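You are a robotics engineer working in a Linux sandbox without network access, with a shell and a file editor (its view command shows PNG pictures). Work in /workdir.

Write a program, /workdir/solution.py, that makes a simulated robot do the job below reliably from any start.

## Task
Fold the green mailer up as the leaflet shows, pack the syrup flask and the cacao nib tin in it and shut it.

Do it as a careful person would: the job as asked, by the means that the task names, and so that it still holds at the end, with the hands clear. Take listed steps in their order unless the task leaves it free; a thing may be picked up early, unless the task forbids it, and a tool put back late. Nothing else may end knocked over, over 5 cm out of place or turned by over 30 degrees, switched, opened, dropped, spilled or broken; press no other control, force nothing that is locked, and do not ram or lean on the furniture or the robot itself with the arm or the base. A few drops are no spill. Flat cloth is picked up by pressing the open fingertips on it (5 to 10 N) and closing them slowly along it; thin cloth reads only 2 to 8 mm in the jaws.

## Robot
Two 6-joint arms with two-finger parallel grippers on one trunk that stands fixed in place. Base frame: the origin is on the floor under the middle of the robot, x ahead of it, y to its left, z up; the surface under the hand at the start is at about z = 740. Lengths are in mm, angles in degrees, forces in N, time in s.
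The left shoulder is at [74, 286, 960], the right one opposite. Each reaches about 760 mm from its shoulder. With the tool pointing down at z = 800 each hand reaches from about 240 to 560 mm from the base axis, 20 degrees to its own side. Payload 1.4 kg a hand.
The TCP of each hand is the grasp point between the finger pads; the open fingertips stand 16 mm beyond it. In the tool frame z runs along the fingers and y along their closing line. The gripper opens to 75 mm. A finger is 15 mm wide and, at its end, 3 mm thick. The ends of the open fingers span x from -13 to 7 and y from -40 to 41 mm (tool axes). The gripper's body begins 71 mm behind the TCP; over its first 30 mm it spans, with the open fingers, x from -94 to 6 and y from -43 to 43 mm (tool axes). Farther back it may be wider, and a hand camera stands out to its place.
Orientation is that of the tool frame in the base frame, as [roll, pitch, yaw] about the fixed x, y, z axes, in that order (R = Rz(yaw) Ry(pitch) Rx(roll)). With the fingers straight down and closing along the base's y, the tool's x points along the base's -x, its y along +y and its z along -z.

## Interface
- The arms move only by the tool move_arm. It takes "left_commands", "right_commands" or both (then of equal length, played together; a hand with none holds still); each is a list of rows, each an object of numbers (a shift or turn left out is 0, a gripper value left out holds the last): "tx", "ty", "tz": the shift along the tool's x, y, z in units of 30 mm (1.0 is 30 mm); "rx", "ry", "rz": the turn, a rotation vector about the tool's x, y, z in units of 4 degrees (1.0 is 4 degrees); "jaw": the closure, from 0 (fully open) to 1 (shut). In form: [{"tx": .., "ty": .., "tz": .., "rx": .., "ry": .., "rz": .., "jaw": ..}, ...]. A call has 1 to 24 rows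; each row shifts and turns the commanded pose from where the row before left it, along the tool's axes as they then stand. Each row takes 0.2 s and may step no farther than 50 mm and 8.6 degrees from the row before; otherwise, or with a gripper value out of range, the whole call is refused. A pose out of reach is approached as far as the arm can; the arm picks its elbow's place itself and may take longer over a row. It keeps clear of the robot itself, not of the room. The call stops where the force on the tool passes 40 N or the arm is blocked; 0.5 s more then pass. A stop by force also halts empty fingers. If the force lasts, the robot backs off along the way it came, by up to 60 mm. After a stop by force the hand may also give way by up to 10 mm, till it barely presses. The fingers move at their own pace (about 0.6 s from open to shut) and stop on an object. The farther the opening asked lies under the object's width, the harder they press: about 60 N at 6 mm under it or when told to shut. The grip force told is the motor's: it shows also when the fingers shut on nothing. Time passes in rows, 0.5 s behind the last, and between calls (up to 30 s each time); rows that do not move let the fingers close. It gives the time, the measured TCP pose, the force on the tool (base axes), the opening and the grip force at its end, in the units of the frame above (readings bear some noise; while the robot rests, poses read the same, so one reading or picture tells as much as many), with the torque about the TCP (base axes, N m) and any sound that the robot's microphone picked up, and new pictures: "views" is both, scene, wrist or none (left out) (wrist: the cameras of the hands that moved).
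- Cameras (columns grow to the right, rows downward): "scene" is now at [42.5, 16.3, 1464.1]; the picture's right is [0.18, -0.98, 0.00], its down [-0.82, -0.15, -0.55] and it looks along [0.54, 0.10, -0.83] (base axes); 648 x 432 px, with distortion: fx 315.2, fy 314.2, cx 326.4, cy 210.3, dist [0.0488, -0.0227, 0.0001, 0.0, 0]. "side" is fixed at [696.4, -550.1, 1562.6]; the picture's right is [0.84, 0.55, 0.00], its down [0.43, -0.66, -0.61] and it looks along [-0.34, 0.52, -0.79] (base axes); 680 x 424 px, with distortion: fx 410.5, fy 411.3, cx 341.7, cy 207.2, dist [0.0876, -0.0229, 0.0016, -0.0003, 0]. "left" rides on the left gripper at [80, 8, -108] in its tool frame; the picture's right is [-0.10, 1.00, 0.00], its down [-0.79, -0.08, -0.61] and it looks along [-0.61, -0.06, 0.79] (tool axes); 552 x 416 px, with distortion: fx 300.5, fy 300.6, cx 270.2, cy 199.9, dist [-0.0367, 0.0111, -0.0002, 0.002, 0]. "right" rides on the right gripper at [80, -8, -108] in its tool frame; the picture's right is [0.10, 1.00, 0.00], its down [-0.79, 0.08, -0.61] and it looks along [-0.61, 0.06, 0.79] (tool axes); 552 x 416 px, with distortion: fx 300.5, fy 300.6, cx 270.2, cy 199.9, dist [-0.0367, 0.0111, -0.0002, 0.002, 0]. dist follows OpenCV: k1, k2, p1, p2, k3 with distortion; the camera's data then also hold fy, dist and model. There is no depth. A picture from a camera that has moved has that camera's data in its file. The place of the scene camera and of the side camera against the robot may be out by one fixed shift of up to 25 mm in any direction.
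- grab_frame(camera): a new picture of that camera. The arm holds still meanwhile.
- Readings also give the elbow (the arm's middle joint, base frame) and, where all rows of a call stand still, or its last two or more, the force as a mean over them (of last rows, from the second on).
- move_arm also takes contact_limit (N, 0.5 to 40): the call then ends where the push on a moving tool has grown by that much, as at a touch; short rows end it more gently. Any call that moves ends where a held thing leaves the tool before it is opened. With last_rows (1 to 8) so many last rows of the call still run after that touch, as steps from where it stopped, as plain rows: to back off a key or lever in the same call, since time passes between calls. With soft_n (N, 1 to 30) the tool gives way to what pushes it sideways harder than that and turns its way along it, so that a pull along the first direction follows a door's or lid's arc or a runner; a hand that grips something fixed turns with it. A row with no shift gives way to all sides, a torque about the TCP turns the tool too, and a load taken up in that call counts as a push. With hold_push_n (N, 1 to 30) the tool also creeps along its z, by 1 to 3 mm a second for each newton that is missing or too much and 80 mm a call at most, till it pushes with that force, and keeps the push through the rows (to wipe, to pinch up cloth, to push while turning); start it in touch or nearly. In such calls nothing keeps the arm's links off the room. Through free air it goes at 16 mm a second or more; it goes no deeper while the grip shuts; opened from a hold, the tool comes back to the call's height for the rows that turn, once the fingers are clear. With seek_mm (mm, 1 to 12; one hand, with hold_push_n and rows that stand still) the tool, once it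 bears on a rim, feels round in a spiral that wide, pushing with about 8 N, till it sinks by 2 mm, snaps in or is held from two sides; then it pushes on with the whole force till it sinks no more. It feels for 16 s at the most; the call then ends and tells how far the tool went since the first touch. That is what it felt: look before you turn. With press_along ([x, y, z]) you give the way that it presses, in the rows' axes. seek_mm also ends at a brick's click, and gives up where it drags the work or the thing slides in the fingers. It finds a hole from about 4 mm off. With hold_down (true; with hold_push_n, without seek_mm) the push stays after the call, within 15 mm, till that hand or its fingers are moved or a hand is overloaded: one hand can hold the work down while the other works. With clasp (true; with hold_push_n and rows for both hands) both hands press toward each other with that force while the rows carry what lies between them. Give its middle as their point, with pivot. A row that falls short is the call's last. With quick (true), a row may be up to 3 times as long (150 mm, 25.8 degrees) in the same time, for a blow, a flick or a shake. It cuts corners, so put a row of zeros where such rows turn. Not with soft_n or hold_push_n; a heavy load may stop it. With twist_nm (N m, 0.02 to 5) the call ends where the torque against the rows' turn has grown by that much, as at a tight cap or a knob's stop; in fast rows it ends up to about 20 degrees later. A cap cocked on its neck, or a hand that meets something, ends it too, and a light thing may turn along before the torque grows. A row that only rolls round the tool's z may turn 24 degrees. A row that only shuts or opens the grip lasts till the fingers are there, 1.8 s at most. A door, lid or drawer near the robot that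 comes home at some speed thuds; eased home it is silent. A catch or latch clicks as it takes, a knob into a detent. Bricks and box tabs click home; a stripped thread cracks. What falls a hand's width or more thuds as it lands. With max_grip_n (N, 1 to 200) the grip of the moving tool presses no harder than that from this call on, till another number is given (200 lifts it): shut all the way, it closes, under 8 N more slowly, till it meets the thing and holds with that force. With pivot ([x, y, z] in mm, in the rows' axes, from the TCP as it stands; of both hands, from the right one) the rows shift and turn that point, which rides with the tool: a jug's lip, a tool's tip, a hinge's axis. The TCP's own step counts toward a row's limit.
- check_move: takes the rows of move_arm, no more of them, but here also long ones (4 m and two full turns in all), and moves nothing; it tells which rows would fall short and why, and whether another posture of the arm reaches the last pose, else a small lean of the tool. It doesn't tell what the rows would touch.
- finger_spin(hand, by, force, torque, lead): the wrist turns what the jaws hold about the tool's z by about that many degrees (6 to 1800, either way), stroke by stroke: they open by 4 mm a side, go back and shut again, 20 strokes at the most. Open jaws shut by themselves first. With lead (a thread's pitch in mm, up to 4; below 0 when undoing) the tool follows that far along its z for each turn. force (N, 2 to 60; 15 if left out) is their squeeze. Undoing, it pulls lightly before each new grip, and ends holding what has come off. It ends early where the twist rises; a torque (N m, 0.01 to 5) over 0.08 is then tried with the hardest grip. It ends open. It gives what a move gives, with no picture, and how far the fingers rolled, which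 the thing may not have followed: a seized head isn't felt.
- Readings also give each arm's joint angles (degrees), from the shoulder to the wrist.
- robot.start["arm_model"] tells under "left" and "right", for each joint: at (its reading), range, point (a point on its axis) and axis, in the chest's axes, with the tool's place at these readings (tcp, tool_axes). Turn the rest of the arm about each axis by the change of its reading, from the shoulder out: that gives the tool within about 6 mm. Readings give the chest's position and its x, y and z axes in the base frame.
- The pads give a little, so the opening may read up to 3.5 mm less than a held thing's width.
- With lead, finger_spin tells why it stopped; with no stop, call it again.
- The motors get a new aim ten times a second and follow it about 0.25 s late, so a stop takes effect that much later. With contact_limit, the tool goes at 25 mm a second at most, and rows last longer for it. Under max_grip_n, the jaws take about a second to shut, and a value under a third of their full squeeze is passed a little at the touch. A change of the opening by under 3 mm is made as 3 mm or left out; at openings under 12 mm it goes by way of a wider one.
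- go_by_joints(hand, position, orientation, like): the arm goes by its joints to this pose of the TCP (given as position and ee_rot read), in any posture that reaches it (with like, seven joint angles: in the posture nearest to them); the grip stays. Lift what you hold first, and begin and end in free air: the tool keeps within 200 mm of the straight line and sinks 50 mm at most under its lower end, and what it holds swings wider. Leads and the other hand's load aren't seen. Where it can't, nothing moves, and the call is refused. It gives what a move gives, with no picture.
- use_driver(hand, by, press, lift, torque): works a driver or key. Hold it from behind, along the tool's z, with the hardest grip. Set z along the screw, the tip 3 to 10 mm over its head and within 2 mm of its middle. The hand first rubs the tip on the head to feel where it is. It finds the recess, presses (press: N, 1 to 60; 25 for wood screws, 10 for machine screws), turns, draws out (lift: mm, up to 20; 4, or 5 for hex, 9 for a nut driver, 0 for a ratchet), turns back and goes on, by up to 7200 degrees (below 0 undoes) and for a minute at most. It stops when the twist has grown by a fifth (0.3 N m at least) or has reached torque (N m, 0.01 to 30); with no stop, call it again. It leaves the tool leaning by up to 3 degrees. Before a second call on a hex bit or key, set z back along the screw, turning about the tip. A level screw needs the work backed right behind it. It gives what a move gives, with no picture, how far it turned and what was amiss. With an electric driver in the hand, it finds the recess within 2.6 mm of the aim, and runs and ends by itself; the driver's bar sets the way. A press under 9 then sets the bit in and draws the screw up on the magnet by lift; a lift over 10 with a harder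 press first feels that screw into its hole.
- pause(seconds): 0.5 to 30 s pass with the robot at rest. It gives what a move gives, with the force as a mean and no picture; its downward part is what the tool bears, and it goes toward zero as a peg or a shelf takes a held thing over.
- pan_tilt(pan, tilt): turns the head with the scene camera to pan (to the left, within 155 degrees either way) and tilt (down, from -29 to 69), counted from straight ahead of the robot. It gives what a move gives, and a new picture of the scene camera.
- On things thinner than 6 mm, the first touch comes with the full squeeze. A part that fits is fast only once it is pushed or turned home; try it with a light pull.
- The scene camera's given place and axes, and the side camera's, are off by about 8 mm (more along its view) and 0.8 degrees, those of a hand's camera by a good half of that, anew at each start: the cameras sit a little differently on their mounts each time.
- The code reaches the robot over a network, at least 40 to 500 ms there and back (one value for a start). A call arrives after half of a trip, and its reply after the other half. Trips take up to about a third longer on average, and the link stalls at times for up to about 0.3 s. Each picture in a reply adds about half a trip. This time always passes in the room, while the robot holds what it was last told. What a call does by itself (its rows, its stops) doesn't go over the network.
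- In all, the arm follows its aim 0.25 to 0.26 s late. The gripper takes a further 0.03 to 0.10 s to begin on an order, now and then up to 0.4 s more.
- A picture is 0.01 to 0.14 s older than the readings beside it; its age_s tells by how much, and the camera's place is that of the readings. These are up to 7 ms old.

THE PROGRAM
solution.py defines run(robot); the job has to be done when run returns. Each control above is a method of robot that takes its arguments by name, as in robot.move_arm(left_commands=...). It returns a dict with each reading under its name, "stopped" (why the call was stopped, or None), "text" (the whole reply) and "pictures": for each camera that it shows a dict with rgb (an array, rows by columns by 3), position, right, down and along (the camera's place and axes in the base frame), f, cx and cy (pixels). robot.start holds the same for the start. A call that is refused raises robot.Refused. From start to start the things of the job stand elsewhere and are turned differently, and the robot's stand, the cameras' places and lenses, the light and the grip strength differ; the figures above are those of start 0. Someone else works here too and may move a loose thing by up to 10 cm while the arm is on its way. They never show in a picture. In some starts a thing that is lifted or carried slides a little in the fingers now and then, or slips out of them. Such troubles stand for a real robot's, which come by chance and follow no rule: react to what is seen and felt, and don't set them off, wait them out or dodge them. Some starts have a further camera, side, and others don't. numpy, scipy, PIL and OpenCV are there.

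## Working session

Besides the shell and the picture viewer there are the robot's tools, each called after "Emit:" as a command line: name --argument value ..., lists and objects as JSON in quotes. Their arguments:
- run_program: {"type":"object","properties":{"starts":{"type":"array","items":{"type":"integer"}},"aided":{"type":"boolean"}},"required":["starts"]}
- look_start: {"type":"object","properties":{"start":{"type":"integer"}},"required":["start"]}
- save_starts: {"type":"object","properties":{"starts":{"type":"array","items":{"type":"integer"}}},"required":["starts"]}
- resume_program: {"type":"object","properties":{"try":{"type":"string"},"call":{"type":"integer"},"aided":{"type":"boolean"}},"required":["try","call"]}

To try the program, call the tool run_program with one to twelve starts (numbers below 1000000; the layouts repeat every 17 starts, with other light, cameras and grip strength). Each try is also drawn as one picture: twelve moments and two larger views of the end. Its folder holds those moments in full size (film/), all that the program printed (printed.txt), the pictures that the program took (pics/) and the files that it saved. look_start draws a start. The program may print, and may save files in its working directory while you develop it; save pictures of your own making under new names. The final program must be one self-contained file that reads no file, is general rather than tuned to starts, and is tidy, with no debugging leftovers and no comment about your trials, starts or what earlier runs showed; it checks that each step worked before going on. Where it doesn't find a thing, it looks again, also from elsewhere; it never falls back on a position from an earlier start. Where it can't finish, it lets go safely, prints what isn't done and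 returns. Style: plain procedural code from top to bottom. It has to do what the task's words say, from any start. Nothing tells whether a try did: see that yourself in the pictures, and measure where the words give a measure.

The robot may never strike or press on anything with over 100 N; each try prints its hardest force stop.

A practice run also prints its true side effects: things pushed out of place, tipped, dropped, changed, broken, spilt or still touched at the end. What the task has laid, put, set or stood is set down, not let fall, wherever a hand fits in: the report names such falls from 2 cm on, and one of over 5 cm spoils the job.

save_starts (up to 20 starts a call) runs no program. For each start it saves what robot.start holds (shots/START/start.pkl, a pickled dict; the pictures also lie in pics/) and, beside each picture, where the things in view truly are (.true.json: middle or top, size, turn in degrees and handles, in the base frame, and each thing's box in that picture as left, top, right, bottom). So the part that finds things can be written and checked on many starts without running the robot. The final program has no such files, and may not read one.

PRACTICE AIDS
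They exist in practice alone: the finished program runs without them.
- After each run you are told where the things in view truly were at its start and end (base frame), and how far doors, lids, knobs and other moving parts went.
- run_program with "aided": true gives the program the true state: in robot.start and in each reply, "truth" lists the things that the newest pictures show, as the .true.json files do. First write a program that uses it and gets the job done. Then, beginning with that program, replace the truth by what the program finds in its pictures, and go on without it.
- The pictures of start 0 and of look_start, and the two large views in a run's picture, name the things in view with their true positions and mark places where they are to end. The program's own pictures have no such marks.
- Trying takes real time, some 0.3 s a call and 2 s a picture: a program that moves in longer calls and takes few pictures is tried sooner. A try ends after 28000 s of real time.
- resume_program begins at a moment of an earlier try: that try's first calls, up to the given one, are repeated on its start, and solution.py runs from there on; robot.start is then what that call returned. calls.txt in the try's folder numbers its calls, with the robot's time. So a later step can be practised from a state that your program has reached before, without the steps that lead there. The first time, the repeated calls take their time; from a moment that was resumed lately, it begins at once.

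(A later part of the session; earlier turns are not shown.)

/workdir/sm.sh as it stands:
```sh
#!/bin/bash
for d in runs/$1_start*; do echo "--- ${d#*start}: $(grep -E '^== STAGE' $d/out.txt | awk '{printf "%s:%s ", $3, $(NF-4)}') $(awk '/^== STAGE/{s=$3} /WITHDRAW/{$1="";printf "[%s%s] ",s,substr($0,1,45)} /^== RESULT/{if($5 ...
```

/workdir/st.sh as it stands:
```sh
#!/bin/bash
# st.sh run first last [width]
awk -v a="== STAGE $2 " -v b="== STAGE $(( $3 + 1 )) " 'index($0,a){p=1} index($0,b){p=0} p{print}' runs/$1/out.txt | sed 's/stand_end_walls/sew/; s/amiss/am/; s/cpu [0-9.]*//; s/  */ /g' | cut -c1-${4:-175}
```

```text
truly, parts that move: green mailer right front ear turns from 90 (shut) to 0 (open) degrees: -0 at the start, -3.6 to 164.9 on the way, 89.5 at the end; green mailer right outer wall turns from 90 (shut) to 0 (open) degrees: -0 at the start, -0.2 to 120.3 on the way, 89.6 at the end; green mailer right wall top turns from 90 (shut) to 0 (open) degrees: 0 at the start, -4.3 to 96.4 on the way, 90.6 at the end; green mailer right inner wall turns from 90 (shut) to 0 (open) degrees: 0 at the start, -3.8 to 111.1 on the way, 88.8 at the end; green mailer front wall turns from 90 (shut) to 0 (open) degrees: 0 at the start, -8.8 to 137.7 on the way, 89.3 at the end; green mailer right back ear turns from 90 (shut) to 0 (open) degrees: 0 at the start, 0 to 161.4 on the way, 89.5 at the end; green mailer back wall turns from 90 (shut) to 0 (open) degrees: -0 at the start, -0 to 137 on the way, 91.1 at the end; green mailer left front ear turns from 90 (shut) to 0 (open) degrees: -0 at the start, -2 to 168.4 on the way, 89.5 at the end
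The mailer is folded, packed and shut.

start 194: the program ran to its end; ended at 625 s after 300 calls; force stops 0; side effects: none; picture: runs/061_start194/film.png
truly, at the start (base frame, mm): green mailer middle [277.0, -43.0, 741.0], turned -84.0 degrees; syrup flask middle [414.0, 305.0, 751.0], turned 117.0 degrees; green mailer inside top [281.0, -42.0, 743.0], turned -84.0 degrees; cacao nib tin middle [386.0, -382.0, 750.0], turned 68.0 degrees; green mailer right back ear middle [378.0, -148.0, 741.0], turned to 0.0 degrees (shut 90.0, open 0.0); green mailer left back ear middle [355.0, 81.0, 741.0], turned to 0.0 degrees (shut 90.0, open 0.0); green mailer left outer wall middle [264.0, 85.0, 741.0], turned to -0.0 degrees (shut 90.0, open 0.0); green mailer left wall top middle [260.0, 122.0, 741.0], turned to 0.0 degrees (shut 90.0, open 0.0); green mailer right outer wall middle [290.0, -170.0, 741.0], turned to -0.0 degrees (shut 90.0, open 0.0); green mailer right wall top middle [294.0, -208.0, 741.0], turned to 0.0 degrees (shut 90.0, open 0.0); green mailer left inner wall middle [257.0, 159.0, 741.0], turned to 0.0 degrees (shut 90.0, open 0.0); green mailer right inner wall middle [298.0, -245.0, 741.0], turned to 0.0 degrees (shut 90.0, open 0.0); green mailer right lid wing middle [468.0, -131.0, 741.0], turned to 0.0 degrees (shut 90.0, open 0.0); green mailer left lid wing middle [446.0, 83.0, 741.0], turned to 0.0 degrees (shut 90.0, open 0.0); green mailer back wall middle [368.0, -33.0, 741.0], turned to -0.0 degrees (shut 90.0, open 0.0); green mailer left front ear middle [176.0, 63.0, 741.0], turned to -0.0 degrees (shut 90.0, open 0.0)
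truly, at the end (base frame, mm): green mailer middle [376.0, -2.0, 741.0], turned -90.0 degrees; syrup flask middle [404.0, 4.0, 754.0], turned 90.0 degrees; green mailer inside top [380.0, -2.0, 743.0], turned -90.0 degrees; cacao nib tin middle [397.0, -7.0, 775.0], turned 89.0 degrees; green mailer right wall top middle [376.0, -93.0, 810.0], turned to 90.7 degrees (shut 90.0, open 0.0); green mailer left wall top middle [377.0, 88.0, 810.0], turned to 91.0 degrees (shut 90.0, open 0.0); green mailer right front ear middle [344.0, -92.0, 775.0], turned to 89.5 degrees (shut 90.0, open 0.0); green mailer right outer wall middle [376.0, -96.0, 776.0], turned to 89.6 degrees (shut 90.0, open 0.0); green mailer left front ear middle [345.0, 88.0, 775.0], turned to 89.5 degrees (shut 90.0, open 0.0); green mailer right inner wall middle [376.0, -89.0, 776.0], turned to 88.7 degrees (shut 90.0, open 0.0); green mailer left outer wall middle [377.0, 91.0, 776.0], turned to 89.6 degrees (shut 90.0, open 0.0); green mailer right lid wing middle [378.0, -83.0, 783.0], turned to 92.6 degrees (shut 90.0, open 0.0); green mailer left inner wall middle [377.0, 84.0, 776.0], turned to 88.4 degrees (shut 90.0, open 0.0); green mailer right back ear middle [407.0, -93.0, 774.0], turned to 89.5 degrees (shut 90.0, open 0.0); green mailer left lid wing middle [378.0, 78.0, 783.0], turned to 92.7 degrees (shut 90.0, open 0.0); green mailer left back ear middle [407.0, 88.0, 774.0], turned to 89.5 degrees (shut 90.0, open 0.0)
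truly, parts that move: green mailer right back ear turns from 90 (shut) to 0 (open) degrees: 0 at the start, 0 to 158.3 on the way, 89.5 at the end; green mailer left back ear turns from 90 (shut) to 0 (open) degrees: 0 at the start, -0.7 to 159.6 on the way, 89.5 at the end; green mailer left outer wall turns from 90 (shut) to 0 (open) degrees: -0 at the start, -1.7 to 90.4 on the way, 89.6 at the end; green mailer left wall top turns from 90 (shut) to 0 (open) degrees: 0 at the start, 0 to 99.5 on the way, 91 at the end; green mailer right outer wall turns from 90 (shut) to 0 (open) degrees: -0 at the start, -0 to 120.4 on the way, 89.6 at the end; green mailer right wall top turns from 90 (shut) to 0 (open) degrees: 0 at the start, -3.6 to 99.2 on the way, 90.7 at the end; green mailer left inner wall turns from 90 (shut) to 0 (open) degrees: 0 at the start, 0 to 107.2 on the way, 88.4 at the end; green mailer right inner wall turns from 90 (shut) to 0 (open) degrees: 0 at the start, -3.1 to 106.1 on the way, 88.7 at the end
The mailer is folded, packed and shut.

start 195: the program ran to its end; ended at 610 s after 312 calls; force stops 1, the hardest at 40 N; side effects: none; picture: runs/061_start195/film.png
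truly, at the start (base frame, mm): green mailer middle [375.0, 32.0, 741.0], turned -60.0 degrees; syrup flask middle [312.0, 325.0, 751.0], turned 49.0 degrees; green mailer inside top [378.0, 34.0, 743.0], turned -60.0 degrees; cacao nib tin middle [437.0, -292.0, 750.0], turned -7.0 degrees; green mailer left back ear middle [394.0, 176.0, 741.0], turned to 0.0 degrees (shut 90.0, open 0.0); green mailer left outer wall middle [310.0, 142.0, 741.0], turned to -0.0 degrees (shut 90.0, open 0.0); green mailer left wall top middle [291.0, 175.0, 741.0], turned to 0.0 degrees (shut 90.0, open 0.0); green mailer left inner wall middle [272.0, 207.0, 741.0], turned to 0.0 degrees (shut 90.0, open 0.0); green mailer left lid wing middle [476.0, 216.0, 741.0], turned to 0.0 degrees (shut 90.0, open 0.0); green mailer back wall middle [453.0, 78.0, 741.0], turned to -0.0 degrees (shut 90.0, open 0.0); green mailer right front ear middle [356.0, -113.0, 741.0], turned to -0.0 degrees (shut 90.0, open 0.0); green mailer left front ear middle [239.0, 86.0, 741.0], turned to -0.0 degrees (shut 90.0, open 0.0); green mailer front wall middle [296.0, -14.0, 741.0], turned to 0.0 degrees (shut 90.0, open 0.0); green mailer lid middle [530.0, 123.0, 741.0], turned to -0.0 degrees (shut 90.0, open 0.0); green mailer right outer wall middle [440.0, -79.0, 741.0], turned to -0.0 degrees (shut 90.0, open 0.0); green mailer right wall top middle [459.0, -111.0, 741.0], turned to 0.0 degrees (shut 90.0, open 0.0)
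truly, at the end (base frame, mm): green mailer middle [381.0, 2.0, 741.0], turned -91.0 degrees; syrup flask middle [409.0, -7.0, 754.0], turned -91.0 degrees; cacao nib tin middle [409.0, 1.0, 775.0], turned 89.0 degrees; green mailer left wall top middle [383.0, 92.0, 810.0], turned to 91.1 degrees (shut 90.0, open 0.0); green mailer right wall top middle [379.0, -88.0, 810.0], turned to 90.9 degrees (shut 90.0, open 0.0); green mailer left outer wall middle [383.0, 95.0, 776.0], turned to 89.6 degrees (shut 90.0, open 0.0); green mailer right front ear middle [347.0, -88.0, 775.0], turned to 89.5 degrees (shut 90.0, open 0.0); green mailer left inner wall middle [382.0, 88.0, 776.0], turned to 88.3 degrees (shut 90.0, open 0.0); green mailer left lid wing middle [384.0, 83.0, 783.0], turned to 92.2 degrees (shut 90.0, open 0.0); green mailer right outer wall middle [379.0, -92.0, 776.0], turned to 89.6 degrees (shut 90.0, open 0.0); green mailer right inner wall middle [379.0, -85.0, 776.0], turned to 88.5 degrees (shut 90.0, open 0.0); green mailer right lid wing middle [381.0, -79.0, 783.0], turned to 92.8 degrees (shut 90.0, open 0.0); green mailer lid middle [381.0, 2.0, 808.0], turned to 91.3 degrees (shut 90.0, open 0.0); green mailer front wall middle [324.0, 3.0, 776.0], turned to 89.3 degrees (shut 90.0, open 0.0); green mailer tuck flap middle [327.0, 3.0, 775.0], turned to 88.4 degrees (shut 90.0, open 0.0); green mailer back wall middle [437.0, 1.0, 776.0], turned to 91.1 degrees (shut 90.0, open 0.0)
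truly, parts that move: green mailer left back ear turns from 90 (shut) to 0 (open) degrees: 0 at the start, -0.5 to 160.4 on the way, 89.5 at the end; green mailer left outer wall turns from 90 (shut) to 0 (open) degrees: -0 at the start, -1.5 to 90.4 on the way, 89.6 at the end; green mailer left wall top turns from 90 (shut) to 0 (open) degrees: 0 at the start, 0 to 99.6 on the way, 91.1 at the end; green mailer left inner wall turns from 90 (shut) to 0 (open) degrees: 0 at the start, 0 to 106.8 on the way, 88.3 at the end; green mailer left lid wing turns from 90 (shut) to 0 (open) degrees: 0 at the start, -0.8 to 172 on the way, 92.2 at the end; green mailer back wall turns from 90 (shut) to 0 (open) degrees: -0 at the start, -0 to 136.8 on the way, 91.1 at the end; green mailer right front ear turns from 90 (shut) to 0 (open) degrees: -0 at the start, -3.2 to 163.4 on the way, 89.5 at the end; green mailer left front ear turns from 90 (shut) to 0 (open) degrees: -0 at the start, -1.5 to 165.3 on the way, 89.5 at the end
The mailer is folded, packed and shut.

start 196: the program ran to its end; ended at 342 s after 184 calls; force stops 1, the hardest at 40 N; side effects: none; picture: runs/061_start196/film.png
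truly, at the start (base frame, mm): green mailer middle [372.0, 40.0, 741.0], turned -87.0 degrees; syrup flask middle [418.0, 437.0, 751.0], turned -33.0 degrees; green mailer inside top [376.0, 41.0, 743.0], turned -87.0 degrees; cacao nib tin middle [338.0, -378.0, 750.0], turned -93.0 degrees; green mailer left inner wall middle [361.0, 243.0, 741.0], turned to 0.0 degrees (shut 90.0, open 0.0); basil capsule middle [447.0, 845.0, 751.0], turned -90.0 degrees; green mailer right inner wall middle [383.0, -162.0, 741.0], turned to 0.0 degrees (shut 90.0, open 0.0); green mailer left wall top middle [363.0, 206.0, 741.0], turned to 0.0 degrees (shut 90.0, open 0.0); cacao capsule middle [377.0, 905.0, 751.0], turned -90.0 degrees; green mailer right wall top middle [381.0, -125.0, 741.0], turned to 0.0 degrees (shut 90.0, open 0.0); green mailer left outer wall middle [365.0, 168.0, 741.0], turned to -0.0 degrees (shut 90.0, open 0.0); green mailer left front ear middle [276.0, 150.0, 741.0], turned to -0.0 degrees (shut 90.0, open 0.0)
truly, at the end (base frame, mm): green mailer middle [289.0, -7.0, 787.0], turned -68.0 degrees; syrup flask middle [418.0, 437.0, 751.0], turned -33.0 degrees; green mailer inside top [293.0, -6.0, 785.0], turned -68.0 degrees; cacao nib tin middle [342.0, -421.0, 750.0], turned -98.0 degrees; green mailer right inner wall middle [366.0, -195.0, 788.0], turned to 0.2 degrees (shut 90.0, open 0.0); green mailer right front ear middle [303.0, -125.0, 865.0], turned to -0.6 degrees (shut 90.0, open 0.0); green mailer left inner wall middle [217.0, 183.0, 788.0], turned to 0.8 degrees (shut 90.0, open 0.0); green mailer right wall top middle [352.0, -161.0, 788.0], turned to -1.3 degrees (shut 90.0, open 0.0); green mailer left wall top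 middle [229.0, 147.0, 788.0], turned to 0.7 degrees (shut 90.0, open 0.0); green mailer right outer wall middle [337.0, -126.0, 787.0], turned to 1.6 degrees (shut 90.0, open 0.0); green mailer left front ear middle [219.0, 89.0, 865.0], turned to 0.0 degrees (shut 90.0, open 0.0); green mailer left outer wall middle [243.0, 112.0, 787.0], turned to 0.8 degrees (shut 90.0, open 0.0); green mailer left lid wing middle [397.0, 151.0, 742.0], turned to 1.1 degrees (shut 90.0, open 0.0); green mailer left back ear middle [310.0, 125.0, 742.0], turned to 0.2 degrees (shut 90.0, open 0.0); green mailer front wall middle [261.0, -18.0, 866.0], turned to 44.0 degrees (shut 90.0, open 0.0); green mailer right back ear middle [394.0, -89.0, 742.0], turned to 0.2 degrees (shut 90.0, open 0.0)
truly, parts that move: green mailer left inner wall turns from 90 (shut) to 0 (open) degrees: 0 at the start, 0 to 1 on the way, 0.8 at the end; green mailer right inner wall turns from 90 (shut) to 0 (open) degrees: 0 at the start, -13.9 to 11.4 on the way, 0.2 at the end; green mailer left wall top turns from 90 (shut) to 0 (open) degrees: 0 at the start, 0 to 1.3 on the way, 0.7 at the end; green mailer right wall top turns from 90 (shut) to 0 (open) degrees: 0 at the start, -18.7 to 19.5 on the way, -1.3 at the end; green mailer left outer wall turns from 90 (shut) to 0 (open) degrees: -0 at the start, -1.8 to 1.2 on the way, 0.8 at the end; green mailer left front ear turns from 90 (shut) to 0 (open) degrees: -0 at the start, -0 to -0 on the way, 0 at the end; green mailer left back ear turns from 90 (shut) to 0 (open) degrees: 0 at the start, -0.4 to 0.2 on the way, 0.2 at the end; green mailer back wall turns from 90 (shut) to 0 (open) degrees: -0 at the start, -0 to 136.9 on the way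, 52.9 at the end
Not done: raising the front and back wall, setting the mailer straight, folding the left ears in, folding the right ears in, creasing the right wall, rolling the right wall over, rolling the left wall over, packing the flask, packing the tin, folding the wings, folding the tuck flap, shutting the lid. the mailer is not seen as expected

start 197: the program ran to its end; ended at 719 s after 337 calls; force stops 1, the hardest at 40 N; side effects: none; picture: runs/061_start197/film.png
truly, at the start (base frame, mm): green mailer middle [376.0, -28.0, 741.0], turned -122.0 degrees; syrup flask middle [402.0, 324.0, 751.0], turned -4.0 degrees; green mailer inside top [379.0, -30.0, 743.0], turned -122.0 degrees; cacao nib tin middle [541.0, -316.0, 750.0], turned -157.0 degrees; green mailer left front ear middle [360.0, 117.0, 741.0], turned to -0.0 degrees (shut 90.0, open 0.0); green mailer front wall middle [299.0, 20.0, 741.0], turned to 0.0 degrees (shut 90.0, open 0.0); green mailer left outer wall middle [443.0, 81.0, 741.0], turned to -0.0 degrees (shut 90.0, open 0.0); green mailer left wall top middle [463.0, 113.0, 741.0], turned to 0.0 degrees (shut 90.0, open 0.0); green mailer left inner wall middle [483.0, 145.0, 741.0], turned to 0.0 degrees (shut 90.0, open 0.0); green mailer right front ear middle [239.0, -78.0, 741.0], turned to -0.0 degrees (shut 90.0, open 0.0); green mailer left back ear middle [513.0, 23.0, 741.0], turned to 0.0 degrees (shut 90.0, open 0.0); green mailer back wall middle [453.0, -76.0, 741.0], turned to -0.0 degrees (shut 90.0, open 0.0); green mailer right outer wall middle [308.0, -136.0, 741.0], turned to -0.0 degrees (shut 90.0, open 0.0); green mailer right wall top middle [288.0, -169.0, 741.0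], turned to 0.0 degrees (shut 90.0, open 0.0); green mailer right back ear middle [391.0, -173.0, 741.0], turned to 0.0 degrees (shut 90.0, open 0.0); green mailer right inner wall middle [269.0, -200.0, 741.0], turned to 0.0 degrees (shut 90.0, open 0.0)
truly, at the end (base frame, mm): green mailer middle [363.0, -7.0, 741.0], turned -90.0 degrees; syrup flask middle [391.0, -12.0, 754.0], turned -90.0 degrees; green mailer right wall top middle [362.0, -98.0, 810.0], turned to 90.7 degrees (shut 90.0, open 0.0); green mailer left wall top middle [364.0, 83.0, 810.0], turned to 91.6 degrees (shut 90.0, open 0.0); green mailer right front ear middle [331.0, -97.0, 775.0], turned to 89.5 degrees (shut 90.0, open 0.0); green mailer right outer wall middle [362.0, -101.0, 776.0], turned to 89.6 degrees (shut 90.0, open 0.0); green mailer left front ear middle [332.0, 83.0, 775.0], turned to 89.5 degrees (shut 90.0, open 0.0); green mailer left outer wall middle [364.0, 86.0, 776.0], turned to 89.6 degrees (shut 90.0, open 0.0); green mailer right inner wall middle [362.0, -94.0, 776.0], turned to 88.7 degrees (shut 90.0, open 0.0); green mailer right lid wing middle [364.0, -88.0, 783.0], turned to 92.8 degrees (shut 90.0, open 0.0); green mailer left inner wall middle [364.0, 79.0, 776.0], turned to 87.8 degrees (shut 90.0, open 0.0); green mailer left lid wing middle [365.0, 73.0, 783.0], turned to 93.4 degrees (shut 90.0, open 0.0); green mailer lid middle [363.0, -7.0, 808.0], turned to 91.3 degrees (shut 90.0, open 0.0); green mailer front wall middle [306.0, -7.0, 776.0], turned to 89.3 degrees (shut 90.0, open 0.0); green mailer tuck flap middle [309.0, -7.0, 775.0], turned to 88.4 degrees (shut 90.0, open 0.0); green mailer back wall middle [419.0, -8.0, 776.0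], turned to 91.1 degrees (shut 90.0, open 0.0)
truly, parts that move: green mailer left front ear turns from 90 (shut) to 0 (open) degrees: -0 at the start, -1.7 to 167.5 on the way, 89.5 at the end; green mailer front wall turns from 90 (shut) to 0 (open) degrees: 0 at the start, -10.1 to 137.2 on the way, 89.3 at the end; green mailer left outer wall turns from 90 (shut) to 0 (open) degrees: -0 at the start, -1.7 to 90.4 on the way, 89.6 at the end; green mailer left wall top turns from 90 (shut) to 0 (open) degrees: 0 at the start, 0 to 99.4 on the way, 91.6 at the end; green mailer left inner wall turns from 90 (shut) to 0 (open) degrees: 0 at the start, 0 to 109.9 on the way, 87.8 at the end; green mailer right front ear turns from 90 (shut) to 0 (open) degrees: -0 at the start, -3.3 to 160.1 on the way, 89.5 at the end; green mailer left back ear turns from 90 (shut) to 0 (open) degrees: 0 at the start, -0.4 to 161.4 on the way, 89.5 at the end; green mailer back wall turns from 90 (shut) to 0 (open) degrees: -0 at the start, -0 to 136.9 on the way, 91.1 at the end
The mailer is folded, packed and shut.

start 198: the program ran to its end; ended at 662 s after 321 calls; force stops 0; side effects: none; picture: runs/061_start198/film.png
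truly, at the start (base frame, mm): green mailer middle [455.0, -57.0, 741.0], turned -110.0 degrees; syrup flask middle [457.0, 288.0, 751.0], turned 9.0 degrees; green mailer inside top [458.0, -59.0, 743.0], turned -110.0 degrees; cacao nib tin middle [624.0, -358.0, 750.0], turned -148.0 degrees; green mailer left front ear middle [409.0, 81.0, 741.0], turned to -0.0 degrees (shut 90.0, open 0.0); green mailer front wall middle [369.0, -27.0, 741.0], turned to 0.0 degrees (shut 90.0, open 0.0); green mailer left outer wall middle [497.0, 63.0, 741.0], turned to -0.0 degrees (shut 90.0, open 0.0); green mailer left wall top middle [510.0, 99.0, 741.0], turned to 0.0 degrees (shut 90.0, open 0.0); green mailer right front ear middle [331.0, -136.0, 741.0], turned to -0.0 degrees (shut 90.0, open 0.0); green mailer left inner wall middle [523.0, 134.0, 741.0], turned to 0.0 degrees (shut 90.0, open 0.0); green mailer right outer wall middle [412.0, -178.0, 741.0], turned to -0.0 degrees (shut 90.0, open 0.0); green mailer left back ear middle [578.0, 21.0, 741.0], turned to 0.0 degrees (shut 90.0, open 0.0); green mailer back wall middle [540.0, -88.0, 741.0], turned to -0.0 degrees (shut 90.0, open 0.0); green mailer right wall top middle [399.0, -214.0, 741.0], turned to 0.0 degrees (shut 90.0, open 0.0); green mailer right inner wall middle [386.0, -249.0, 741.0], turned to 0.0 degrees (shut 90.0, open 0.0); green mailer right back ear middle [500.0, -196.0, 741.0], turned to 0.0 degrees (shut 90.0, open 0.0)
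truly, at the end (base frame, mm): green mailer middle [368.0, 1.0, 741.0], turned -89.0 degrees; syrup flask middle [397.0, 1.0, 754.0], turned -89.0 degrees; green mailer inside top [372.0, 1.0, 743.0], turned -89.0 degrees; cacao nib tin middle [396.0, -4.0, 775.0], turned -89.0 degrees; green mailer right wall top middle [369.0, -89.0, 810.0], turned to 91.0 degrees (shut 90.0, open 0.0); green mailer left wall top middle [367.0, 91.0, 810.0], turned to 91.6 degrees (shut 90.0, open 0.0); green mailer right front ear middle [337.0, -90.0, 775.0], turned to 89.5 degrees (shut 90.0, open 0.0); green mailer left front ear middle [335.0, 91.0, 775.0], turned to 89.5 degrees (shut 90.0, open 0.0); green mailer right outer wall middle [369.0, -93.0, 776.0], turned to 89.6 degrees (shut 90.0, open 0.0); green mailer left outer wall middle [367.0, 94.0, 776.0], turned to 89.6 degrees (shut 90.0, open 0.0); green mailer right inner wall middle [369.0, -85.0, 776.0], turned to 88.4 degrees (shut 90.0, open 0.0); green mailer right lid wing middle [370.0, -80.0, 783.0], turned to 93.0 degrees (shut 90.0, open 0.0); green mailer left inner wall middle [367.0, 87.0, 776.0], turned to 87.8 degrees (shut 90.0, open 0.0); green mailer left lid wing middle [369.0, 82.0, 783.0], turned to 92.9 degrees (shut 90.0, open 0.0); green mailer right back ear middle [400.0, -89.0, 774.0], turned to 89.5 degrees (shut 90.0, open 0.0); green mailer left back ear middle [398.0, 91.0, 774.0], turned to 89.5 degrees (shut 90.0, open 0.0)
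truly, parts that move: green mailer left front ear turns from 90 (shut) to 0 (open) degrees: -0 at the start, -1.8 to 165.5 on the way, 89.5 at the end; green mailer front wall turns from 90 (shut) to 0 (open) degrees: 0 at the start, -9.9 to 137.4 on the way, 89.3 at the end; green mailer left outer wall turns from 90 (shut) to 0 (open) degrees: -0 at the start, -2.2 to 90.4 on the way, 89.6 at the end; green mailer left wall top turns from 90 (shut) to 0 (open) degrees: 0 at the start, 0 to 99.6 on the way, 91.6 at the end; green mailer right front ear turns from 90 (shut) to 0 (open) degrees: -0 at the start, -3.4 to 162.3 on the way, 89.5 at the end; green mailer left inner wall turns from 90 (shut) to 0 (open) degrees: 0 at the start, -0.1 to 106.8 on the way, 87.8 at the end; green mailer right outer wall turns from 90 (shut) to 0 (open) degrees: -0 at the start, -0 to 121.4 on the way, 89.6 at the end; green mailer left back ear turns from 90 (shut) to 0 (open) degrees: 0 at the start, -0.4 to 156 on the way, 89.5 at the end
The mailer is folded, packed and shut.

start 199: the program ran to its end; ended at 685 s after 297 calls; force stops 0; side effects: none; picture: runs/061_start199/film.png
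truly, at the start (base frame, mm): green mailer middle [361.0, 14.0, 741.0], turned -73.0 degrees; syrup flask middle [465.0, 357.0, 751.0], turned 25.0 degrees; green mailer inside top [365.0, 15.0, 743.0], turned -73.0 degrees; cacao nib tin middle [449.0, -325.0, 750.0], turned 157.0 degrees; green mailer left outer wall middle [323.0, 136.0, 741.0], turned to -0.0 degrees (shut 90.0, open 0.0); green mailer left wall top middle [311.0, 172.0, 741.0], turned to 0.0 degrees (shut 90.0, open 0.0); green mailer left back ear middle [412.0, 151.0, 741.0], turned to 0.0 degrees (shut 90.0, open 0.0); green mailer left inner wall middle [300.0, 208.0, 741.0], turned to 0.0 degrees (shut 90.0, open 0.0); green mailer left front ear middle [241.0, 97.0, 741.0], turned to -0.0 degrees (shut 90.0, open 0.0); green mailer left lid wing middle [501.0, 171.0, 741.0], turned to 0.0 degrees (shut 90.0, open 0.0); green mailer back wall middle [448.0, 41.0, 741.0], turned to -0.0 degrees (shut 90.0, open 0.0); green mailer lid middle [533.0, 68.0, 741.0], turned to -0.0 degrees (shut 90.0, open 0.0); green mailer front wall middle [275.0, -13.0, 741.0], turned to 0.0 degrees (shut 90.0, open 0.0); green mailer right back ear middle [481.0, -69.0, 741.0], turned to 0.0 degrees (shut 90.0, open 0.0); green mailer tuck flap middle [615.0, 94.0, 741.0], turned to -0.0 degrees (shut 90.0, open 0.0); green mailer right outer wall middle [400.0, -108.0, 741.0], turned to -0.0 degrees (shut 90.0, open 0.0)
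truly, at the end (base frame, mm): green mailer middle [369.0, -1.0, 741.0], turned -94.0 degrees; syrup flask middle [397.0, -9.0, 754.0], turned -94.0 degrees; green mailer inside top [373.0, -1.0, 743.0], turned -94.0 degrees; cacao nib tin middle [396.0, 1.0, 775.0], turned -94.0 degrees; green mailer left wall top middle [375.0, 89.0, 810.0], turned to 91.7 degrees (shut 90.0, open 0.0); green mailer right wall top middle [363.0, -91.0, 810.0], turned to 90.7 degrees (shut 90.0, open 0.0); green mailer left front ear middle [343.0, 91.0, 775.0], turned to 89.5 degrees (shut 90.0, open 0.0); green mailer right front ear middle [331.0, -89.0, 775.0], turned to 89.5 degrees (shut 90.0, open 0.0); green mailer left outer wall middle [375.0, 92.0, 776.0], turned to 89.6 degrees (shut 90.0, open 0.0); green mailer right outer wall middle [363.0, -94.0, 776.0], turned to 89.6 degrees (shut 90.0, open 0.0); green mailer left inner wall middle [375.0, 85.0, 776.0], turned to 87.7 degrees (shut 90.0, open 0.0); green mailer right inner wall middle [363.0, -87.0, 776.0], turned to 88.7 degrees (shut 90.0, open 0.0); green mailer left lid wing middle [376.0, 79.0, 783.0], turned to 93.7 degrees (shut 90.0, open 0.0); green mailer right lid wing middle [365.0, -81.0, 783.0], turned to 93.7 degrees (shut 90.0, open 0.0); green mailer right back ear middle [394.0, -93.0, 774.0], turned to 89.5 degrees (shut 90.0, open 0.0); green mailer left back ear middle [405.0, 87.0, 774.0], turned to 89.5 degrees (shut 90.0, open 0.0)
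truly, parts that move: green mailer left outer wall turns from 90 (shut) to 0 (open) degrees: -0 at the start, -1.6 to 90.4 on the way, 89.6 at the end; green mailer left wall top turns from 90 (shut) to 0 (open) degrees: 0 at the start, 0 to 99.7 on the way, 91.7 at the end; green mailer left back ear turns from 90 (shut) to 0 (open) degrees: 0 at the start, -0.4 to 164.4 on the way, 89.5 at the end; green mailer left inner wall turns from 90 (shut) to 0 (open) degrees: 0 at the start, 0 to 108.2 on the way, 87.7 at the end; green mailer left front ear turns from 90 (shut) to 0 (open) degrees: -0 at the start, -1.7 to 169 on the way, 89.5 at the end; green mailer left lid wing turns from 90 (shut) to 0 (open) degrees: 0 at the start, -0.9 to 172 on the way, 93.7 at the end; green mailer back wall turns from 90 (shut) to 0 (open) degrees: -0 at the start, -0 to 136.9 on the way, 91.1 at the end; green mailer lid turns from 90 (shut) to 0 (open) degrees: -0 at the start, -2.7 to 91.3 on the way, 91.3 at the end
The mailer is folded, packed and shut.

start 200: the program ran to its end; ended at 612 s after 303 calls; force stops 0; side effects: none; picture: runs/061_start200/film.png
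truly, at the start (base frame, mm): green mailer middle [423.0, 70.0, 741.0], turned -70.0 degrees; syrup flask middle [560.0, 445.0, 751.0], turned 65.0 degrees; green mailer inside top [427.0, 71.0, 743.0], turned -70.0 degrees; cacao nib tin middle [539.0, -237.0, 750.0], turned 50.0 degrees; green mailer left outer wall middle [379.0, 190.0, 741.0], turned to -0.0 degrees (shut 90.0, open 0.0); green mailer left wall top middle [366.0, 226.0, 741.0], turned to 0.0 degrees (shut 90.0, open 0.0); green mailer left front ear middle [299.0, 147.0, 741.0], turned to -0.0 degrees (shut 90.0, open 0.0); green mailer left inner wall middle [353.0, 261.0, 741.0], turned to 0.0 degrees (shut 90.0, open 0.0); green mailer left back ear middle [468.0, 209.0, 741.0], turned to 0.0 degrees (shut 90.0, open 0.0); green mailer front wall middle [338.0, 39.0, 741.0], turned to 0.0 degrees (shut 90.0, open 0.0); green mailer back wall middle [508.0, 101.0, 741.0], turned to -0.0 degrees (shut 90.0, open 0.0); green mailer left lid wing middle [555.0, 232.0, 741.0], turned to 0.0 degrees (shut 90.0, open 0.0); green mailer lid middle [592.0, 131.0, 741.0], turned to -0.0 degrees (shut 90.0, open 0.0); green mailer right front ear middle [378.0, -69.0, 741.0], turned to -0.0 degrees (shut 90.0, open 0.0); green mailer right outer wall middle [467.0, -51.0, 741.0], turned to -0.0 degrees (shut 90.0, open 0.0); green mailer right back ear middle [546.0, -8.0, 741.0], turned to 0.0 degrees (shut 90.0, open 0.0)
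truly, at the end (base frame, mm): green mailer middle [390.0, -1.0, 741.0], turned -90.0 degrees; syrup flask middle [418.0, -11.0, 754.0], turned -90.0 degrees; green mailer inside top [394.0, -1.0, 743.0], turned -90.0 degrees; cacao nib tin middle [418.0, 1.0, 775.0], turned 90.0 degrees; green mailer left wall top middle [390.0, 90.0, 810.0], turned to 91.5 degrees (shut 90.0, open 0.0); green mailer right wall top middle [389.0, -91.0, 811.0], turned to 89.8 degrees (shut 90.0, open 0.0); green mailer left front ear middle [358.0, 90.0, 775.0], turned to 89.5 degrees (shut 90.0, open 0.0); green mailer right front ear middle [357.0, -91.0, 775.0], turned to 89.5 degrees (shut 90.0, open 0.0); green mailer left outer wall middle [390.0, 93.0, 776.0], turned to 89.6 degrees (shut 90.0, open 0.0); green mailer right outer wall middle [389.0, -94.0, 776.0], turned to 89.6 degrees (shut 90.0, open 0.0); green mailer left inner wall middle [390.0, 86.0, 776.0], turned to 87.9 degrees (shut 90.0, open 0.0); green mailer right inner wall middle [389.0, -87.0, 777.0], turned to 89.6 degrees (shut 90.0, open 0.0); green mailer left lid wing middle [391.0, 80.0, 783.0], turned to 93.1 degrees (shut 90.0, open 0.0); green mailer right lid wing middle [391.0, -81.0, 783.0], turned to 93.0 degrees (shut 90.0, open 0.0); green mailer left back ear middle [421.0, 89.0, 774.0], turned to 89.5 degrees (shut 90.0, open 0.0); green mailer right back ear middle [420.0, -91.0, 774.0], turned to 89.5 degrees (shut 90.0, open 0.0)
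truly, parts that move: green mailer left outer wall turns from 90 (shut) to 0 (open) degrees: -0 at the start, -1.6 to 90.4 on the way, 89.6 at the end; green mailer left wall top turns from 90 (shut) to 0 (open) degrees: 0 at the start, 0 to 99.5 on the way, 91.5 at the end; green mailer left front ear turns from 90 (shut) to 0 (open) degrees: -0 at the start, -1.4 to 163.9 on the way, 89.5 at the end; green mailer left inner wall turns from 90 (shut) to 0 (open) degrees: 0 at the start, 0 to 110.7 on the way, 87.9 at the end; green mailer left back ear turns from 90 (shut) to 0 (open) degrees: 0 at the start, -0.6 to 161.3 on the way, 89.5 at the end; green mailer front wall turns from 90 (shut) to 0 (open) degrees: 0 at the start, -8.2 to 136.8 on the way, 89.3 at the end; green mailer back wall turns from 90 (shut) to 0 (open) degrees: -0 at the start, -0 to 137 on the way, 91.1 at the end; green mailer left lid wing turns from 90 (shut) to 0 (open) degrees: 0 at the start, -0.7 to 172 on the way, 93.1 at the end
The mailer is folded, packed and shut.

start 201: the program ran to its end; ended at 669 s after 298 calls; force stops 0; side effects: none; picture: runs/061_start201/film.png
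truly, at the start (base frame, mm): green mailer middle [329.0, -63.0, 741.0], turned -109.0 degrees; syrup flask middle [365.0, 256.0, 751.0], turned -16.0 degrees; green mailer inside top [333.0, -65.0, 743.0], turned -109.0 degrees; cacao nib tin middle [299.0, -372.0, 750.0], turned -102.0 degrees; green mailer right back ear middle [376.0, -201.0, 741.0], turned to 0.0 degrees (shut 90.0, open 0.0); green mailer left front ear middle [282.0, 75.0, 741.0], turned to -0.0 degrees (shut 90.0, open 0.0); green mailer right outer wall middle [287.0, -184.0, 741.0], turned to -0.0 degrees (shut 90.0, open 0.0); green mailer front wall middle [243.0, -33.0, 741.0], turned to 0.0 degrees (shut 90.0, open 0.0); green mailer right wall top middle [274.0, -220.0, 741.0], turned to 0.0 degrees (shut 90.0, open 0.0); green mailer left outer wall middle [371.0, 58.0, 741.0], turned to -0.0 degrees (shut 90.0, open 0.0); green mailer right inner wall middle [262.0, -255.0, 741.0], turned to 0.0 degrees (shut 90.0, open 0.0); green mailer back wall middle [415.0, -93.0, 741.0], turned to -0.0 degrees (shut 90.0, open 0.0); green mailer right lid wing middle [464.0, -224.0, 741.0], turned to 0.0 degrees (shut 90.0, open 0.0); green mailer left wall top middle [383.0, 93.0, 741.0], turned to 0.0 degrees (shut 90.0, open 0.0); green mailer right front ear middle [206.0, -142.0, 741.0], turned to -0.0 degrees (shut 90.0, open 0.0); green mailer left inner wall middle [396.0, 129.0, 741.0], turned to 0.0 degrees (shut 90.0, open 0.0)
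truly, at the end (base frame, mm): green mailer middle [384.0, 2.0, 741.0], turned -88.0 degrees; syrup flask middle [412.0, -1.0, 754.0], turned -88.0 degrees; green mailer inside top [388.0, 2.0, 743.0], turned -88.0 degrees; green mailer right wall top middle [386.0, -88.0, 810.0], turned to 90.9 degrees (shut 90.0, open 0.0); green mailer left wall top middle [381.0, 92.0, 810.0], turned to 91.1 degrees (shut 90.0, open 0.0); green mailer right front ear middle [355.0, -89.0, 775.0], turned to 89.5 degrees (shut 90.0, open 0.0); green mailer left front ear middle [350.0, 91.0, 775.0], turned to 89.5 degrees (shut 90.0, open 0.0); green mailer right outer wall middle [387.0, -91.0, 776.0], turned to 89.6 degrees (shut 90.0, open 0.0); green mailer left outer wall middle [381.0, 96.0, 776.0], turned to 89.6 degrees (shut 90.0, open 0.0); green mailer right inner wall middle [386.0, -84.0, 776.0], turned to 88.5 degrees (shut 90.0, open 0.0); green mailer right lid wing middle [388.0, -78.0, 783.0], turned to 93.2 degrees (shut 90.0, open 0.0); green mailer left inner wall middle [381.0, 88.0, 776.0], turned to 88.3 degrees (shut 90.0, open 0.0); green mailer left lid wing middle [383.0, 83.0, 783.0], turned to 93.4 degrees (shut 90.0, open 0.0); green mailer left back ear middle [412.0, 93.0, 774.0], turned to 89.5 degrees (shut 90.0, open 0.0); green mailer lid middle [384.0, 2.0, 808.0], turned to 91.3 degrees (shut 90.0, open 0.0); green mailer front wall middle [327.0, 0.0, 776.0], turned to 89.3 degrees (shut 90.0, open 0.0)
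truly, parts that move: green mailer right back ear turns from 90 (shut) to 0 (open) degrees: 0 at the start, 0 to 160.4 on the way, 89.5 at the end; green mailer left front ear turns from 90 (shut) to 0 (open) degrees: -0 at the start, -1.6 to 165.7 on the way, 89.5 at the end; green mailer right outer wall turns from 90 (shut) to 0 (open) degrees: -0 at the start, -0.2 to 119 on the way, 89.6 at the end; green mailer front wall turns from 90 (shut) to 0 (open) degrees: 0 at the start, -9.4 to 137.1 on the way, 89.3 at the end; green mailer right wall top turns from 90 (shut) to 0 (open) degrees: 0 at the start, -2.2 to 97.8 on the way, 90.9 at the end; green mailer left outer wall turns from 90 (shut) to 0 (open) degrees: -0 at the start, -1.7 to 90.3 on the way, 89.6 at the end; green mailer right inner wall turns from 90 (shut) to 0 (open) degrees: 0 at the start, -2.4 to 111.2 on the way, 88.5 at the end; green mailer back wall turns from 90 (shut) to 0 (open) degrees: -0 at the start, -0 to 137 on the way, 91.1 at the end
The mailer is folded, packed and shut.

start 202: the program ran to its end; ended at 643 s after 331 calls; force stops 0; side effects: none; picture: runs/061_start202/film.png
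truly, at the start (base frame, mm): green mailer middle [365.0, 48.0, 741.0], turned -111.0 degrees; syrup flask middle [509.0, 366.0, 751.0], turned -3.0 degrees; green mailer inside top [369.0, 47.0, 743.0], turned -111.0 degrees; cacao nib tin middle [536.0, -238.0, 750.0], turned 80.0 degrees; green mailer left front ear middle [322.0, 187.0, 741.0], turned to -0.0 degrees (shut 90.0, open 0.0); green mailer front wall middle [281.0, 80.0, 741.0], turned to 0.0 degrees (shut 90.0, open 0.0); green mailer left outer wall middle [411.0, 168.0, 741.0], turned to -0.0 degrees (shut 90.0, open 0.0); green mailer left wall top middle [424.0, 203.0, 741.0], turned to 0.0 degrees (shut 90.0, open 0.0); green mailer left inner wall middle [437.0, 238.0, 741.0], turned to 0.0 degrees (shut 90.0, open 0.0); green mailer right front ear middle [241.0, -28.0, 741.0], turned to -0.0 degrees (shut 90.0, open 0.0); green mailer left back ear middle [490.0, 124.0, 741.0], turned to 0.0 degrees (shut 90.0, open 0.0); green mailer back wall middle [451.0, 16.0, 741.0], turned to -0.0 degrees (shut 90.0, open 0.0); green mailer right outer wall middle [320.0, -72.0, 741.0], turned to -0.0 degrees (shut 90.0, open 0.0); green mailer right wall top middle [307.0, -107.0, 741.0], turned to 0.0 degrees (shut 90.0, open 0.0); green mailer right back ear middle [408.0, -91.0, 741.0], turned to 0.0 degrees (shut 90.0, open 0.0); green mailer left lid wing middle [572.0, 85.0, 741.0], turned to 0.0 degrees (shut 90.0, open 0.0)
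truly, at the end (base frame, mm): green mailer middle [384.0, 3.0, 741.0], turned -88.0 degrees; syrup flask middle [413.0, 0.0, 754.0], turned -88.0 degrees; green mailer right wall top middle [387.0, -87.0, 810.0], turned to 91.5 degrees (shut 90.0, open 0.0); green mailer left wall top middle [381.0, 93.0, 810.0], turned to 91.6 degrees (shut 90.0, open 0.0); green mailer right front ear middle [356.0, -88.0, 775.0], turned to 89.5 degrees (shut 90.0, open 0.0); green mailer right outer wall middle [388.0, -91.0, 776.0], turned to 89.6 degrees (shut 90.0, open 0.0); green mailer left front ear middle [350.0, 92.0, 775.0], turned to 89.5 degrees (shut 90.0, open 0.0); green mailer left outer wall middle [381.0, 96.0, 776.0], turned to 89.6 degrees (shut 90.0, open 0.0); green mailer right inner wall middle [387.0, -84.0, 776.0], turned to 87.9 degrees (shut 90.0, open 0.0); green mailer right lid wing middle [389.0, -78.0, 783.0], turned to 93.1 degrees (shut 90.0, open 0.0); green mailer left inner wall middle [381.0, 89.0, 776.0], turned to 87.8 degrees (shut 90.0, open 0.0); green mailer left lid wing middle [383.0, 84.0, 783.0], turned to 92.6 degrees (shut 90.0, open 0.0); green mailer right back ear middle [418.0, -86.0, 774.0], turned to 89.5 degrees (shut 90.0, open 0.0); green mailer lid middle [385.0, 3.0, 808.0], turned to 91.3 degrees (shut 90.0, open 0.0); green mailer front wall middle [327.0, 1.0, 776.0], turned to 89.3 degrees (shut 90.0, open 0.0); green mailer tuck flap middle [330.0, 1.0, 775.0], turned to 88.4 degrees (shut 90.0, open 0.0)
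truly, parts that move: green mailer left front ear turns from 90 (shut) to 0 (open) degrees: -0 at the start, -1.7 to 161.4 on the way, 89.5 at the end; green mailer front wall turns from 90 (shut) to 0 (open) degrees: 0 at the start, -7.7 to 137.3 on the way, 89.3 at the end; green mailer left outer wall turns from 90 (shut) to 0 (open) degrees: -0 at the start, -1.8 to 90.4 on the way, 89.6 at the end; green mailer left wall top turns from 90 (shut) to 0 (open) degrees: 0 at the start, 0 to 99.5 on the way, 91.6 at the end; green mailer left inner wall turns from 90 (shut) to 0 (open) degrees: 0 at the start, 0 to 107.9 on the way, 87.8 at the end; green mailer right front ear turns from 90 (shut) to 0 (open) degrees: -0 at the start, -3.3 to 164.8 on the way, 89.5 at the end; green mailer left back ear turns from 90 (shut) to 0 (open) degrees: 0 at the start, -0.2 to 161 on the way, 89.5 at the end; green mailer back wall turns from 90 (shut) to 0 (open) degrees: -0 at the start, -0 to 137 on the way, 91.1 at the end
The mailer is folded, packed and shut.
```

```bash
cd /workdir; ./sm.sh 061 | sed 's/ [0-9]*:[0-9]*//g' | cut -c1-260; ./st.sh 061_start193 11 11 170; for n in 197 201 202; do grep -o 'cacao=([^)]*)' runs/061_start$n/out.txt | tail -1; done
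```

```text
---  
---  
---  [8 the end walls do not stand upright] [11 stopped in row 15 (right hand): the held thi] [14 False] 
---  
---  [9 stopped in row 2 (left hand): the force on t] 
---  [3 stopped in row 10 (left hand): the force on ] [3 the left hand missed the front wall] [3 the mailer is not seen as expected] [3 the mailer is not seen as expected] [3 the mailer is not seen as expected] [3 the mailer is not seen as expected] 
---  [9 stopped in row 8 (left hand): the force on t] 
---  
---  
---  
---  
---  [8 an end wall has given way] 
== STAGE 11 pack cacao nib tin call 270 t 501.1 real 824
271 SURVEY pack:732 (377 4 -89) true (372 3 741 -89 0) am 0.00 | 
272 t503 park:21 l(-498 -136 210) lag(-1 -2 0) F(1 -1 0) o60 | 
273 ITEM cacao nib tin (296 -532 -60) true (292 -533 750 -60 0)
274 t506 pick:717 r(535 -90 55) lag(-1 0 0) F(1 1 1) o75 | 
275 ITEM cacao nib tin (286 -540 -59) true (292 -533 750 -60 0)
276 t507 pick:722 r(541 -97 8) lag(-2 0 0) F(0 -1 0) o75 | 
277 t508 pick:722 r(541 -96 8) lag(-4 -2 0) F(1 1 -1) o75 | 
278 t509 pick:722 r(536 -101 5) lag(-1 1 3) F(1 1 0) o75 | 
279 t510 pick:722 r(537 -99 6) lag(0 2 2) F(-1 -1 0) o75 | 
280 t513 pick:725 r(539 -98 7) lag(-1 1 1) F(0 0 1) o52 | cacao=(294 -532 750 -60 0)
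281 t514 pack:744 r(536 -99 49) lag(2 2 4) F(0 0 -2) o52 | cacao=(294 -531 792 -60 1)
282 t517 pack:745 r(364 -7 51) lag(-154 9 4) F(-1 -2 0) o40 | cacao=(373 -402 750 5 0) !! stopped in row 15 (right hand): the held thing left the tool; the commanded pose
283 t518 pack:754 r(364 -10 111) lag(0 4 4) F(2 1 0) o20 | 
284 t522 pack:755 r(539 -94 34) lag(-2 -3 -1) F(1 -1 0) o0 | 
285 t524 pack:756 r(538 -95 11) lag(-1 -2 -3) F(0 0 0) o0 | 
 WITHDRAW stopped in row 15 (right hand): the held thing left the tool; the commanded pose is now the measured one
287 
288 t524 withdraw:937 r(538 -95 10) lag(0 0 0) F(0 -1 0) o0 | 
289 t526 withdraw:938 r(538 -95 10) lag(0 0 0) F(0 -1 0) o0 | 
290 t527 withdraw:939 r(524 -102 80) lag(0 3 4) F(1 0 -1) o0 | 
291 t528 withdraw:940 r(526 -99 160) lag(-1 0 5) F(0 0 0) o0 | 
292 t531 withdraw:942 r(343 -97 193) lag(-1 3 2) F(1 1 0) o0 | 
293 t532 RESEAT right (-2 -1 -1) (0 0 -1) (-2 -1 -1) (0 0 0) None
294 t533 withdraw:942 l(-338 -78 197) lag(0 -3 -2) F(-1 0 0) o60 | 
295 t534 RESEAT left (2 0 1) (0 0 0) (0 -1 0) (0 0 0) None
296 SURVEY pack:732 (377 4 -89) true (372 3 741 -89 0) am 0.00 | 
== RESULT 11 pack True | box=(372 3 741 -89 0) syrup=(377 0 754 -89 0) cacao=(373 -402 750 5 0) Rlin=89 Rfe=90 Rtop=91 Rwal=90 Rbe=90 front=89 Llin=88 Ltop=91 Lbe=90 Lwal
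cacao=(391 -13 775 -90 0)
cacao=(412 -2 775 -88 0)
cacao=(413 0 775 92 0)
```

```bash
cd /workdir; ./st.sh 061_start196 3 3 190 | awk '/lift_blank/{p=1} p' | grep -v scoop | head -32; grep -h -B2 -A1 '!! .*[Ff]orce\|!! .*40 N' runs/061_start19[57]/out.txt | cut -c1-260
```

```text
45 t91 lift_blank:247 l(-2 3 44) lag(2 -3 -4) F(0 0 2) o66 | 
46 t93 lift_blank:248 l(2 3 9) lag(-2 -3 -4) F(0 0 16) o66 | box=(365 6 741 -86 0)
53 t108 lift_blank:252 r(202 11 26) lag(-1 -1 5) F(0 1 -3) o40 | Rlin=5 Rwal=11 Rtop=6
54 t109 lift_blank:253 r(199 10 32) lag(2 0 -1) F(-1 0 1) o2 | Rlin=7
55 t113 lift_blank:259 l(-91 -107 334) lag(0 -1 -2) F(-1 2 -2) o75 | box=(365 6 742 -86 0)
56 t116 lift_blank:260 r(172 -47 218) lag(0 2 4) F(1 -1 0) o2 | box=(347 30 948 -96 47) Rlin=-2 back=3 Rwal=4 Rtop=-2
57 t118 take_front_wall:276 l(-70 -26 245) lag(0 -1 -5) F(0 1 0) o75 | 
58 t120 take_front_wall:277 l(-70 -23 245) lag(2 2 2) F(-2 0 -1) o34 | box=(351 30 951 -99 47) back=1 front=-6 Rwal=8
59 t122 take_front_wall:279 l(-69 -26 243) lag(-1 -2 -2) F(0 0 0) o75 | box=(348 30 949 -97 47) back=3 front=-1 Rwal=5
60 t123 take_front_wall:276 l(-70 -31 245) lag(-1 1 -2) F(1 0 2) o75 | 
61 t125 take_front_wall:277 l(-72 -28 244) lag(3 4 5) F(-2 -1 0) o33 | box=(351 30 952 -99 47) back=1 front=-8
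62 t126 take_front_wall:279 l(-69 -29 244) lag(-1 -1 0) F(1 0 0) o75 | box=(348 30 949 -97 47) front=-1
63 t127 take_front_wall:276 l(-70 -33 248) lag(-1 0 -2) F(-1 0 0) o75 | 
64 t130 take_front_wall:277 l(-71 -28 250) lag(2 2 2) F(-1 -1 0) o2 | box=(357 30 957 -101 47) Rwal=7
65 t131 lift_blank:264 r(172 -48 218) lag(1 3 4) F(1 -1 1) o40 | Rwal=5
66 t135 lift_blank:265 r(378 -112 198) lag(1 0 2) F(0 1 0) o40 | box=(357 30 957 -101 48)
67 t139 fold_back_wall:294 l(-14 -5 51) lag(-5 1 4) F(1 0 0) o2 | box=(372 -16 841 -45 67) back=46 front=3 lid=13
68 t142 fold_back_wall:296 l(-22 -1 -1) lag(3 -3 1) F(0 -4 12) o2 | box=(414 29 781 -43 138) Lwal=-2 back=137 front=-3 lid=1 Rwal=0
69 t146 fold_back_wall:297 l(-17 -5 5) lag(-1 1 -5) F(-4 -1 3) o2 | box=(361 -23 788 -44 55) Lwal=0 back=56 front=1 Rwal=2
70 t147 fold_back_wall:298 l(-17 -4 4) lag(-2 0 -4) F(-3 -1 2) o10 | box=(363 -21 788 -45 55)
71 t150 fold_front_wall:313 l(34 -64 120) lag(0 0 1) F(-2 0 -1) o10 | box=(361 -21 788 -45 55) back=54
72 t152 fold_front_wall:314 l(33 -64 120) lag(1 -1 1) F(1 0 1) o2 | box=(360 -22 788 -45 54)
73 t154 fold_front_wall:316 l(-5 -33 31) lag(-14 16 -30) F(2 1 1) o2 | box=(397 28 742 -44 0) front=84 !! stopped in row 10 (left hand): the force on the tool passed its limit at 40 N (the r
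 WITHDRAW stopped in row 10 (left hand): the force on the tool passed its limit at 40 N (the readings are from after the stop); the commanded pose is now the measured one
75 
76 t156 withdraw:937 l(-5 -33 31) lag(0 0 0) F(0 0 2) o2 | 
77 t157 withdraw:938 l(-5 -33 31) lag(0 1 0) F(0 0 1) o22 | box=(408 40 745 -44 3) front=57
78 t159 withdraw:939 l(-20 -41 97) lag(1 -1 3) F(0 0 -1) o22 | box=(405 43 760 -45 19) front=44
79 t160 withdraw:940 l(-22 -43 162) lag(2 0 3) F(0 -1 -1) o22 | box=(402 40 742 -45 1)
80 t163 withdraw:942 l(-338 -43 191) lag(0 0 4) F(0 2 -1) o22 | box=(402 40 741 -45 0) back=56
81 t164 RESEAT left (0 -1 -4) (0 1 0) (0 0 -2) (0 1 0) None
82 t165 withdraw:942 r(340 -99 198) lag(0 0 -3) F(0 0 0) o40 | 
207 t420 sink_tabs:605 l(-87 -15 12) lag(-4 1 1) F(2 1 19) o8.4 g40 | 
208 t422 sink_tabs:605 l(-87 -14 12) lag(-4 0 1) F(2 2 19) o8.4 g40 | 
209 t423 sink_tabs:606 l(-93 -19 8) lag(3 11 7) F(0 -1 0) o29.6 g0 | box=(379 4 742 -89 0) Llin=103 Ltop=77 !! stopped in row 2 (left hand): the force on the tool passed its limit at 40 N (the readings are from after the stop); the commanded pose is now the me
  WITHDRAW stopped in row 2 (left hand): the force on the tool passed its limit at 40 N (the readings are from after the stop); the commanded pose is now the measured one
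--
201 t450 scoop:225 l(-243 -7 1) lag(0 2 -3) F(-2 -1 7) o40 | 
202 t452 scoop:227 l(-235 -7 14) lag(0 2 3) F(-3 1 0) o40 | Lwal=3 Ltop=2 Llin=2
203 t455 scoop:229 l(-244 -7 2) lag(0 2 -1) F(0 0 1) o40 | box=(359 0 742 -91 0) Lwal=0 !! stopped in row 8 (left hand): the force on the tool passed its limit at 40 N (the readings are from after the stop); the commanded pose is now the mea
  WITHDRAW stopped in row 8 (left hand): the force on the tool passed its limit at 40 N (the readings are from after the stop); the commanded pose is now the measured one
```

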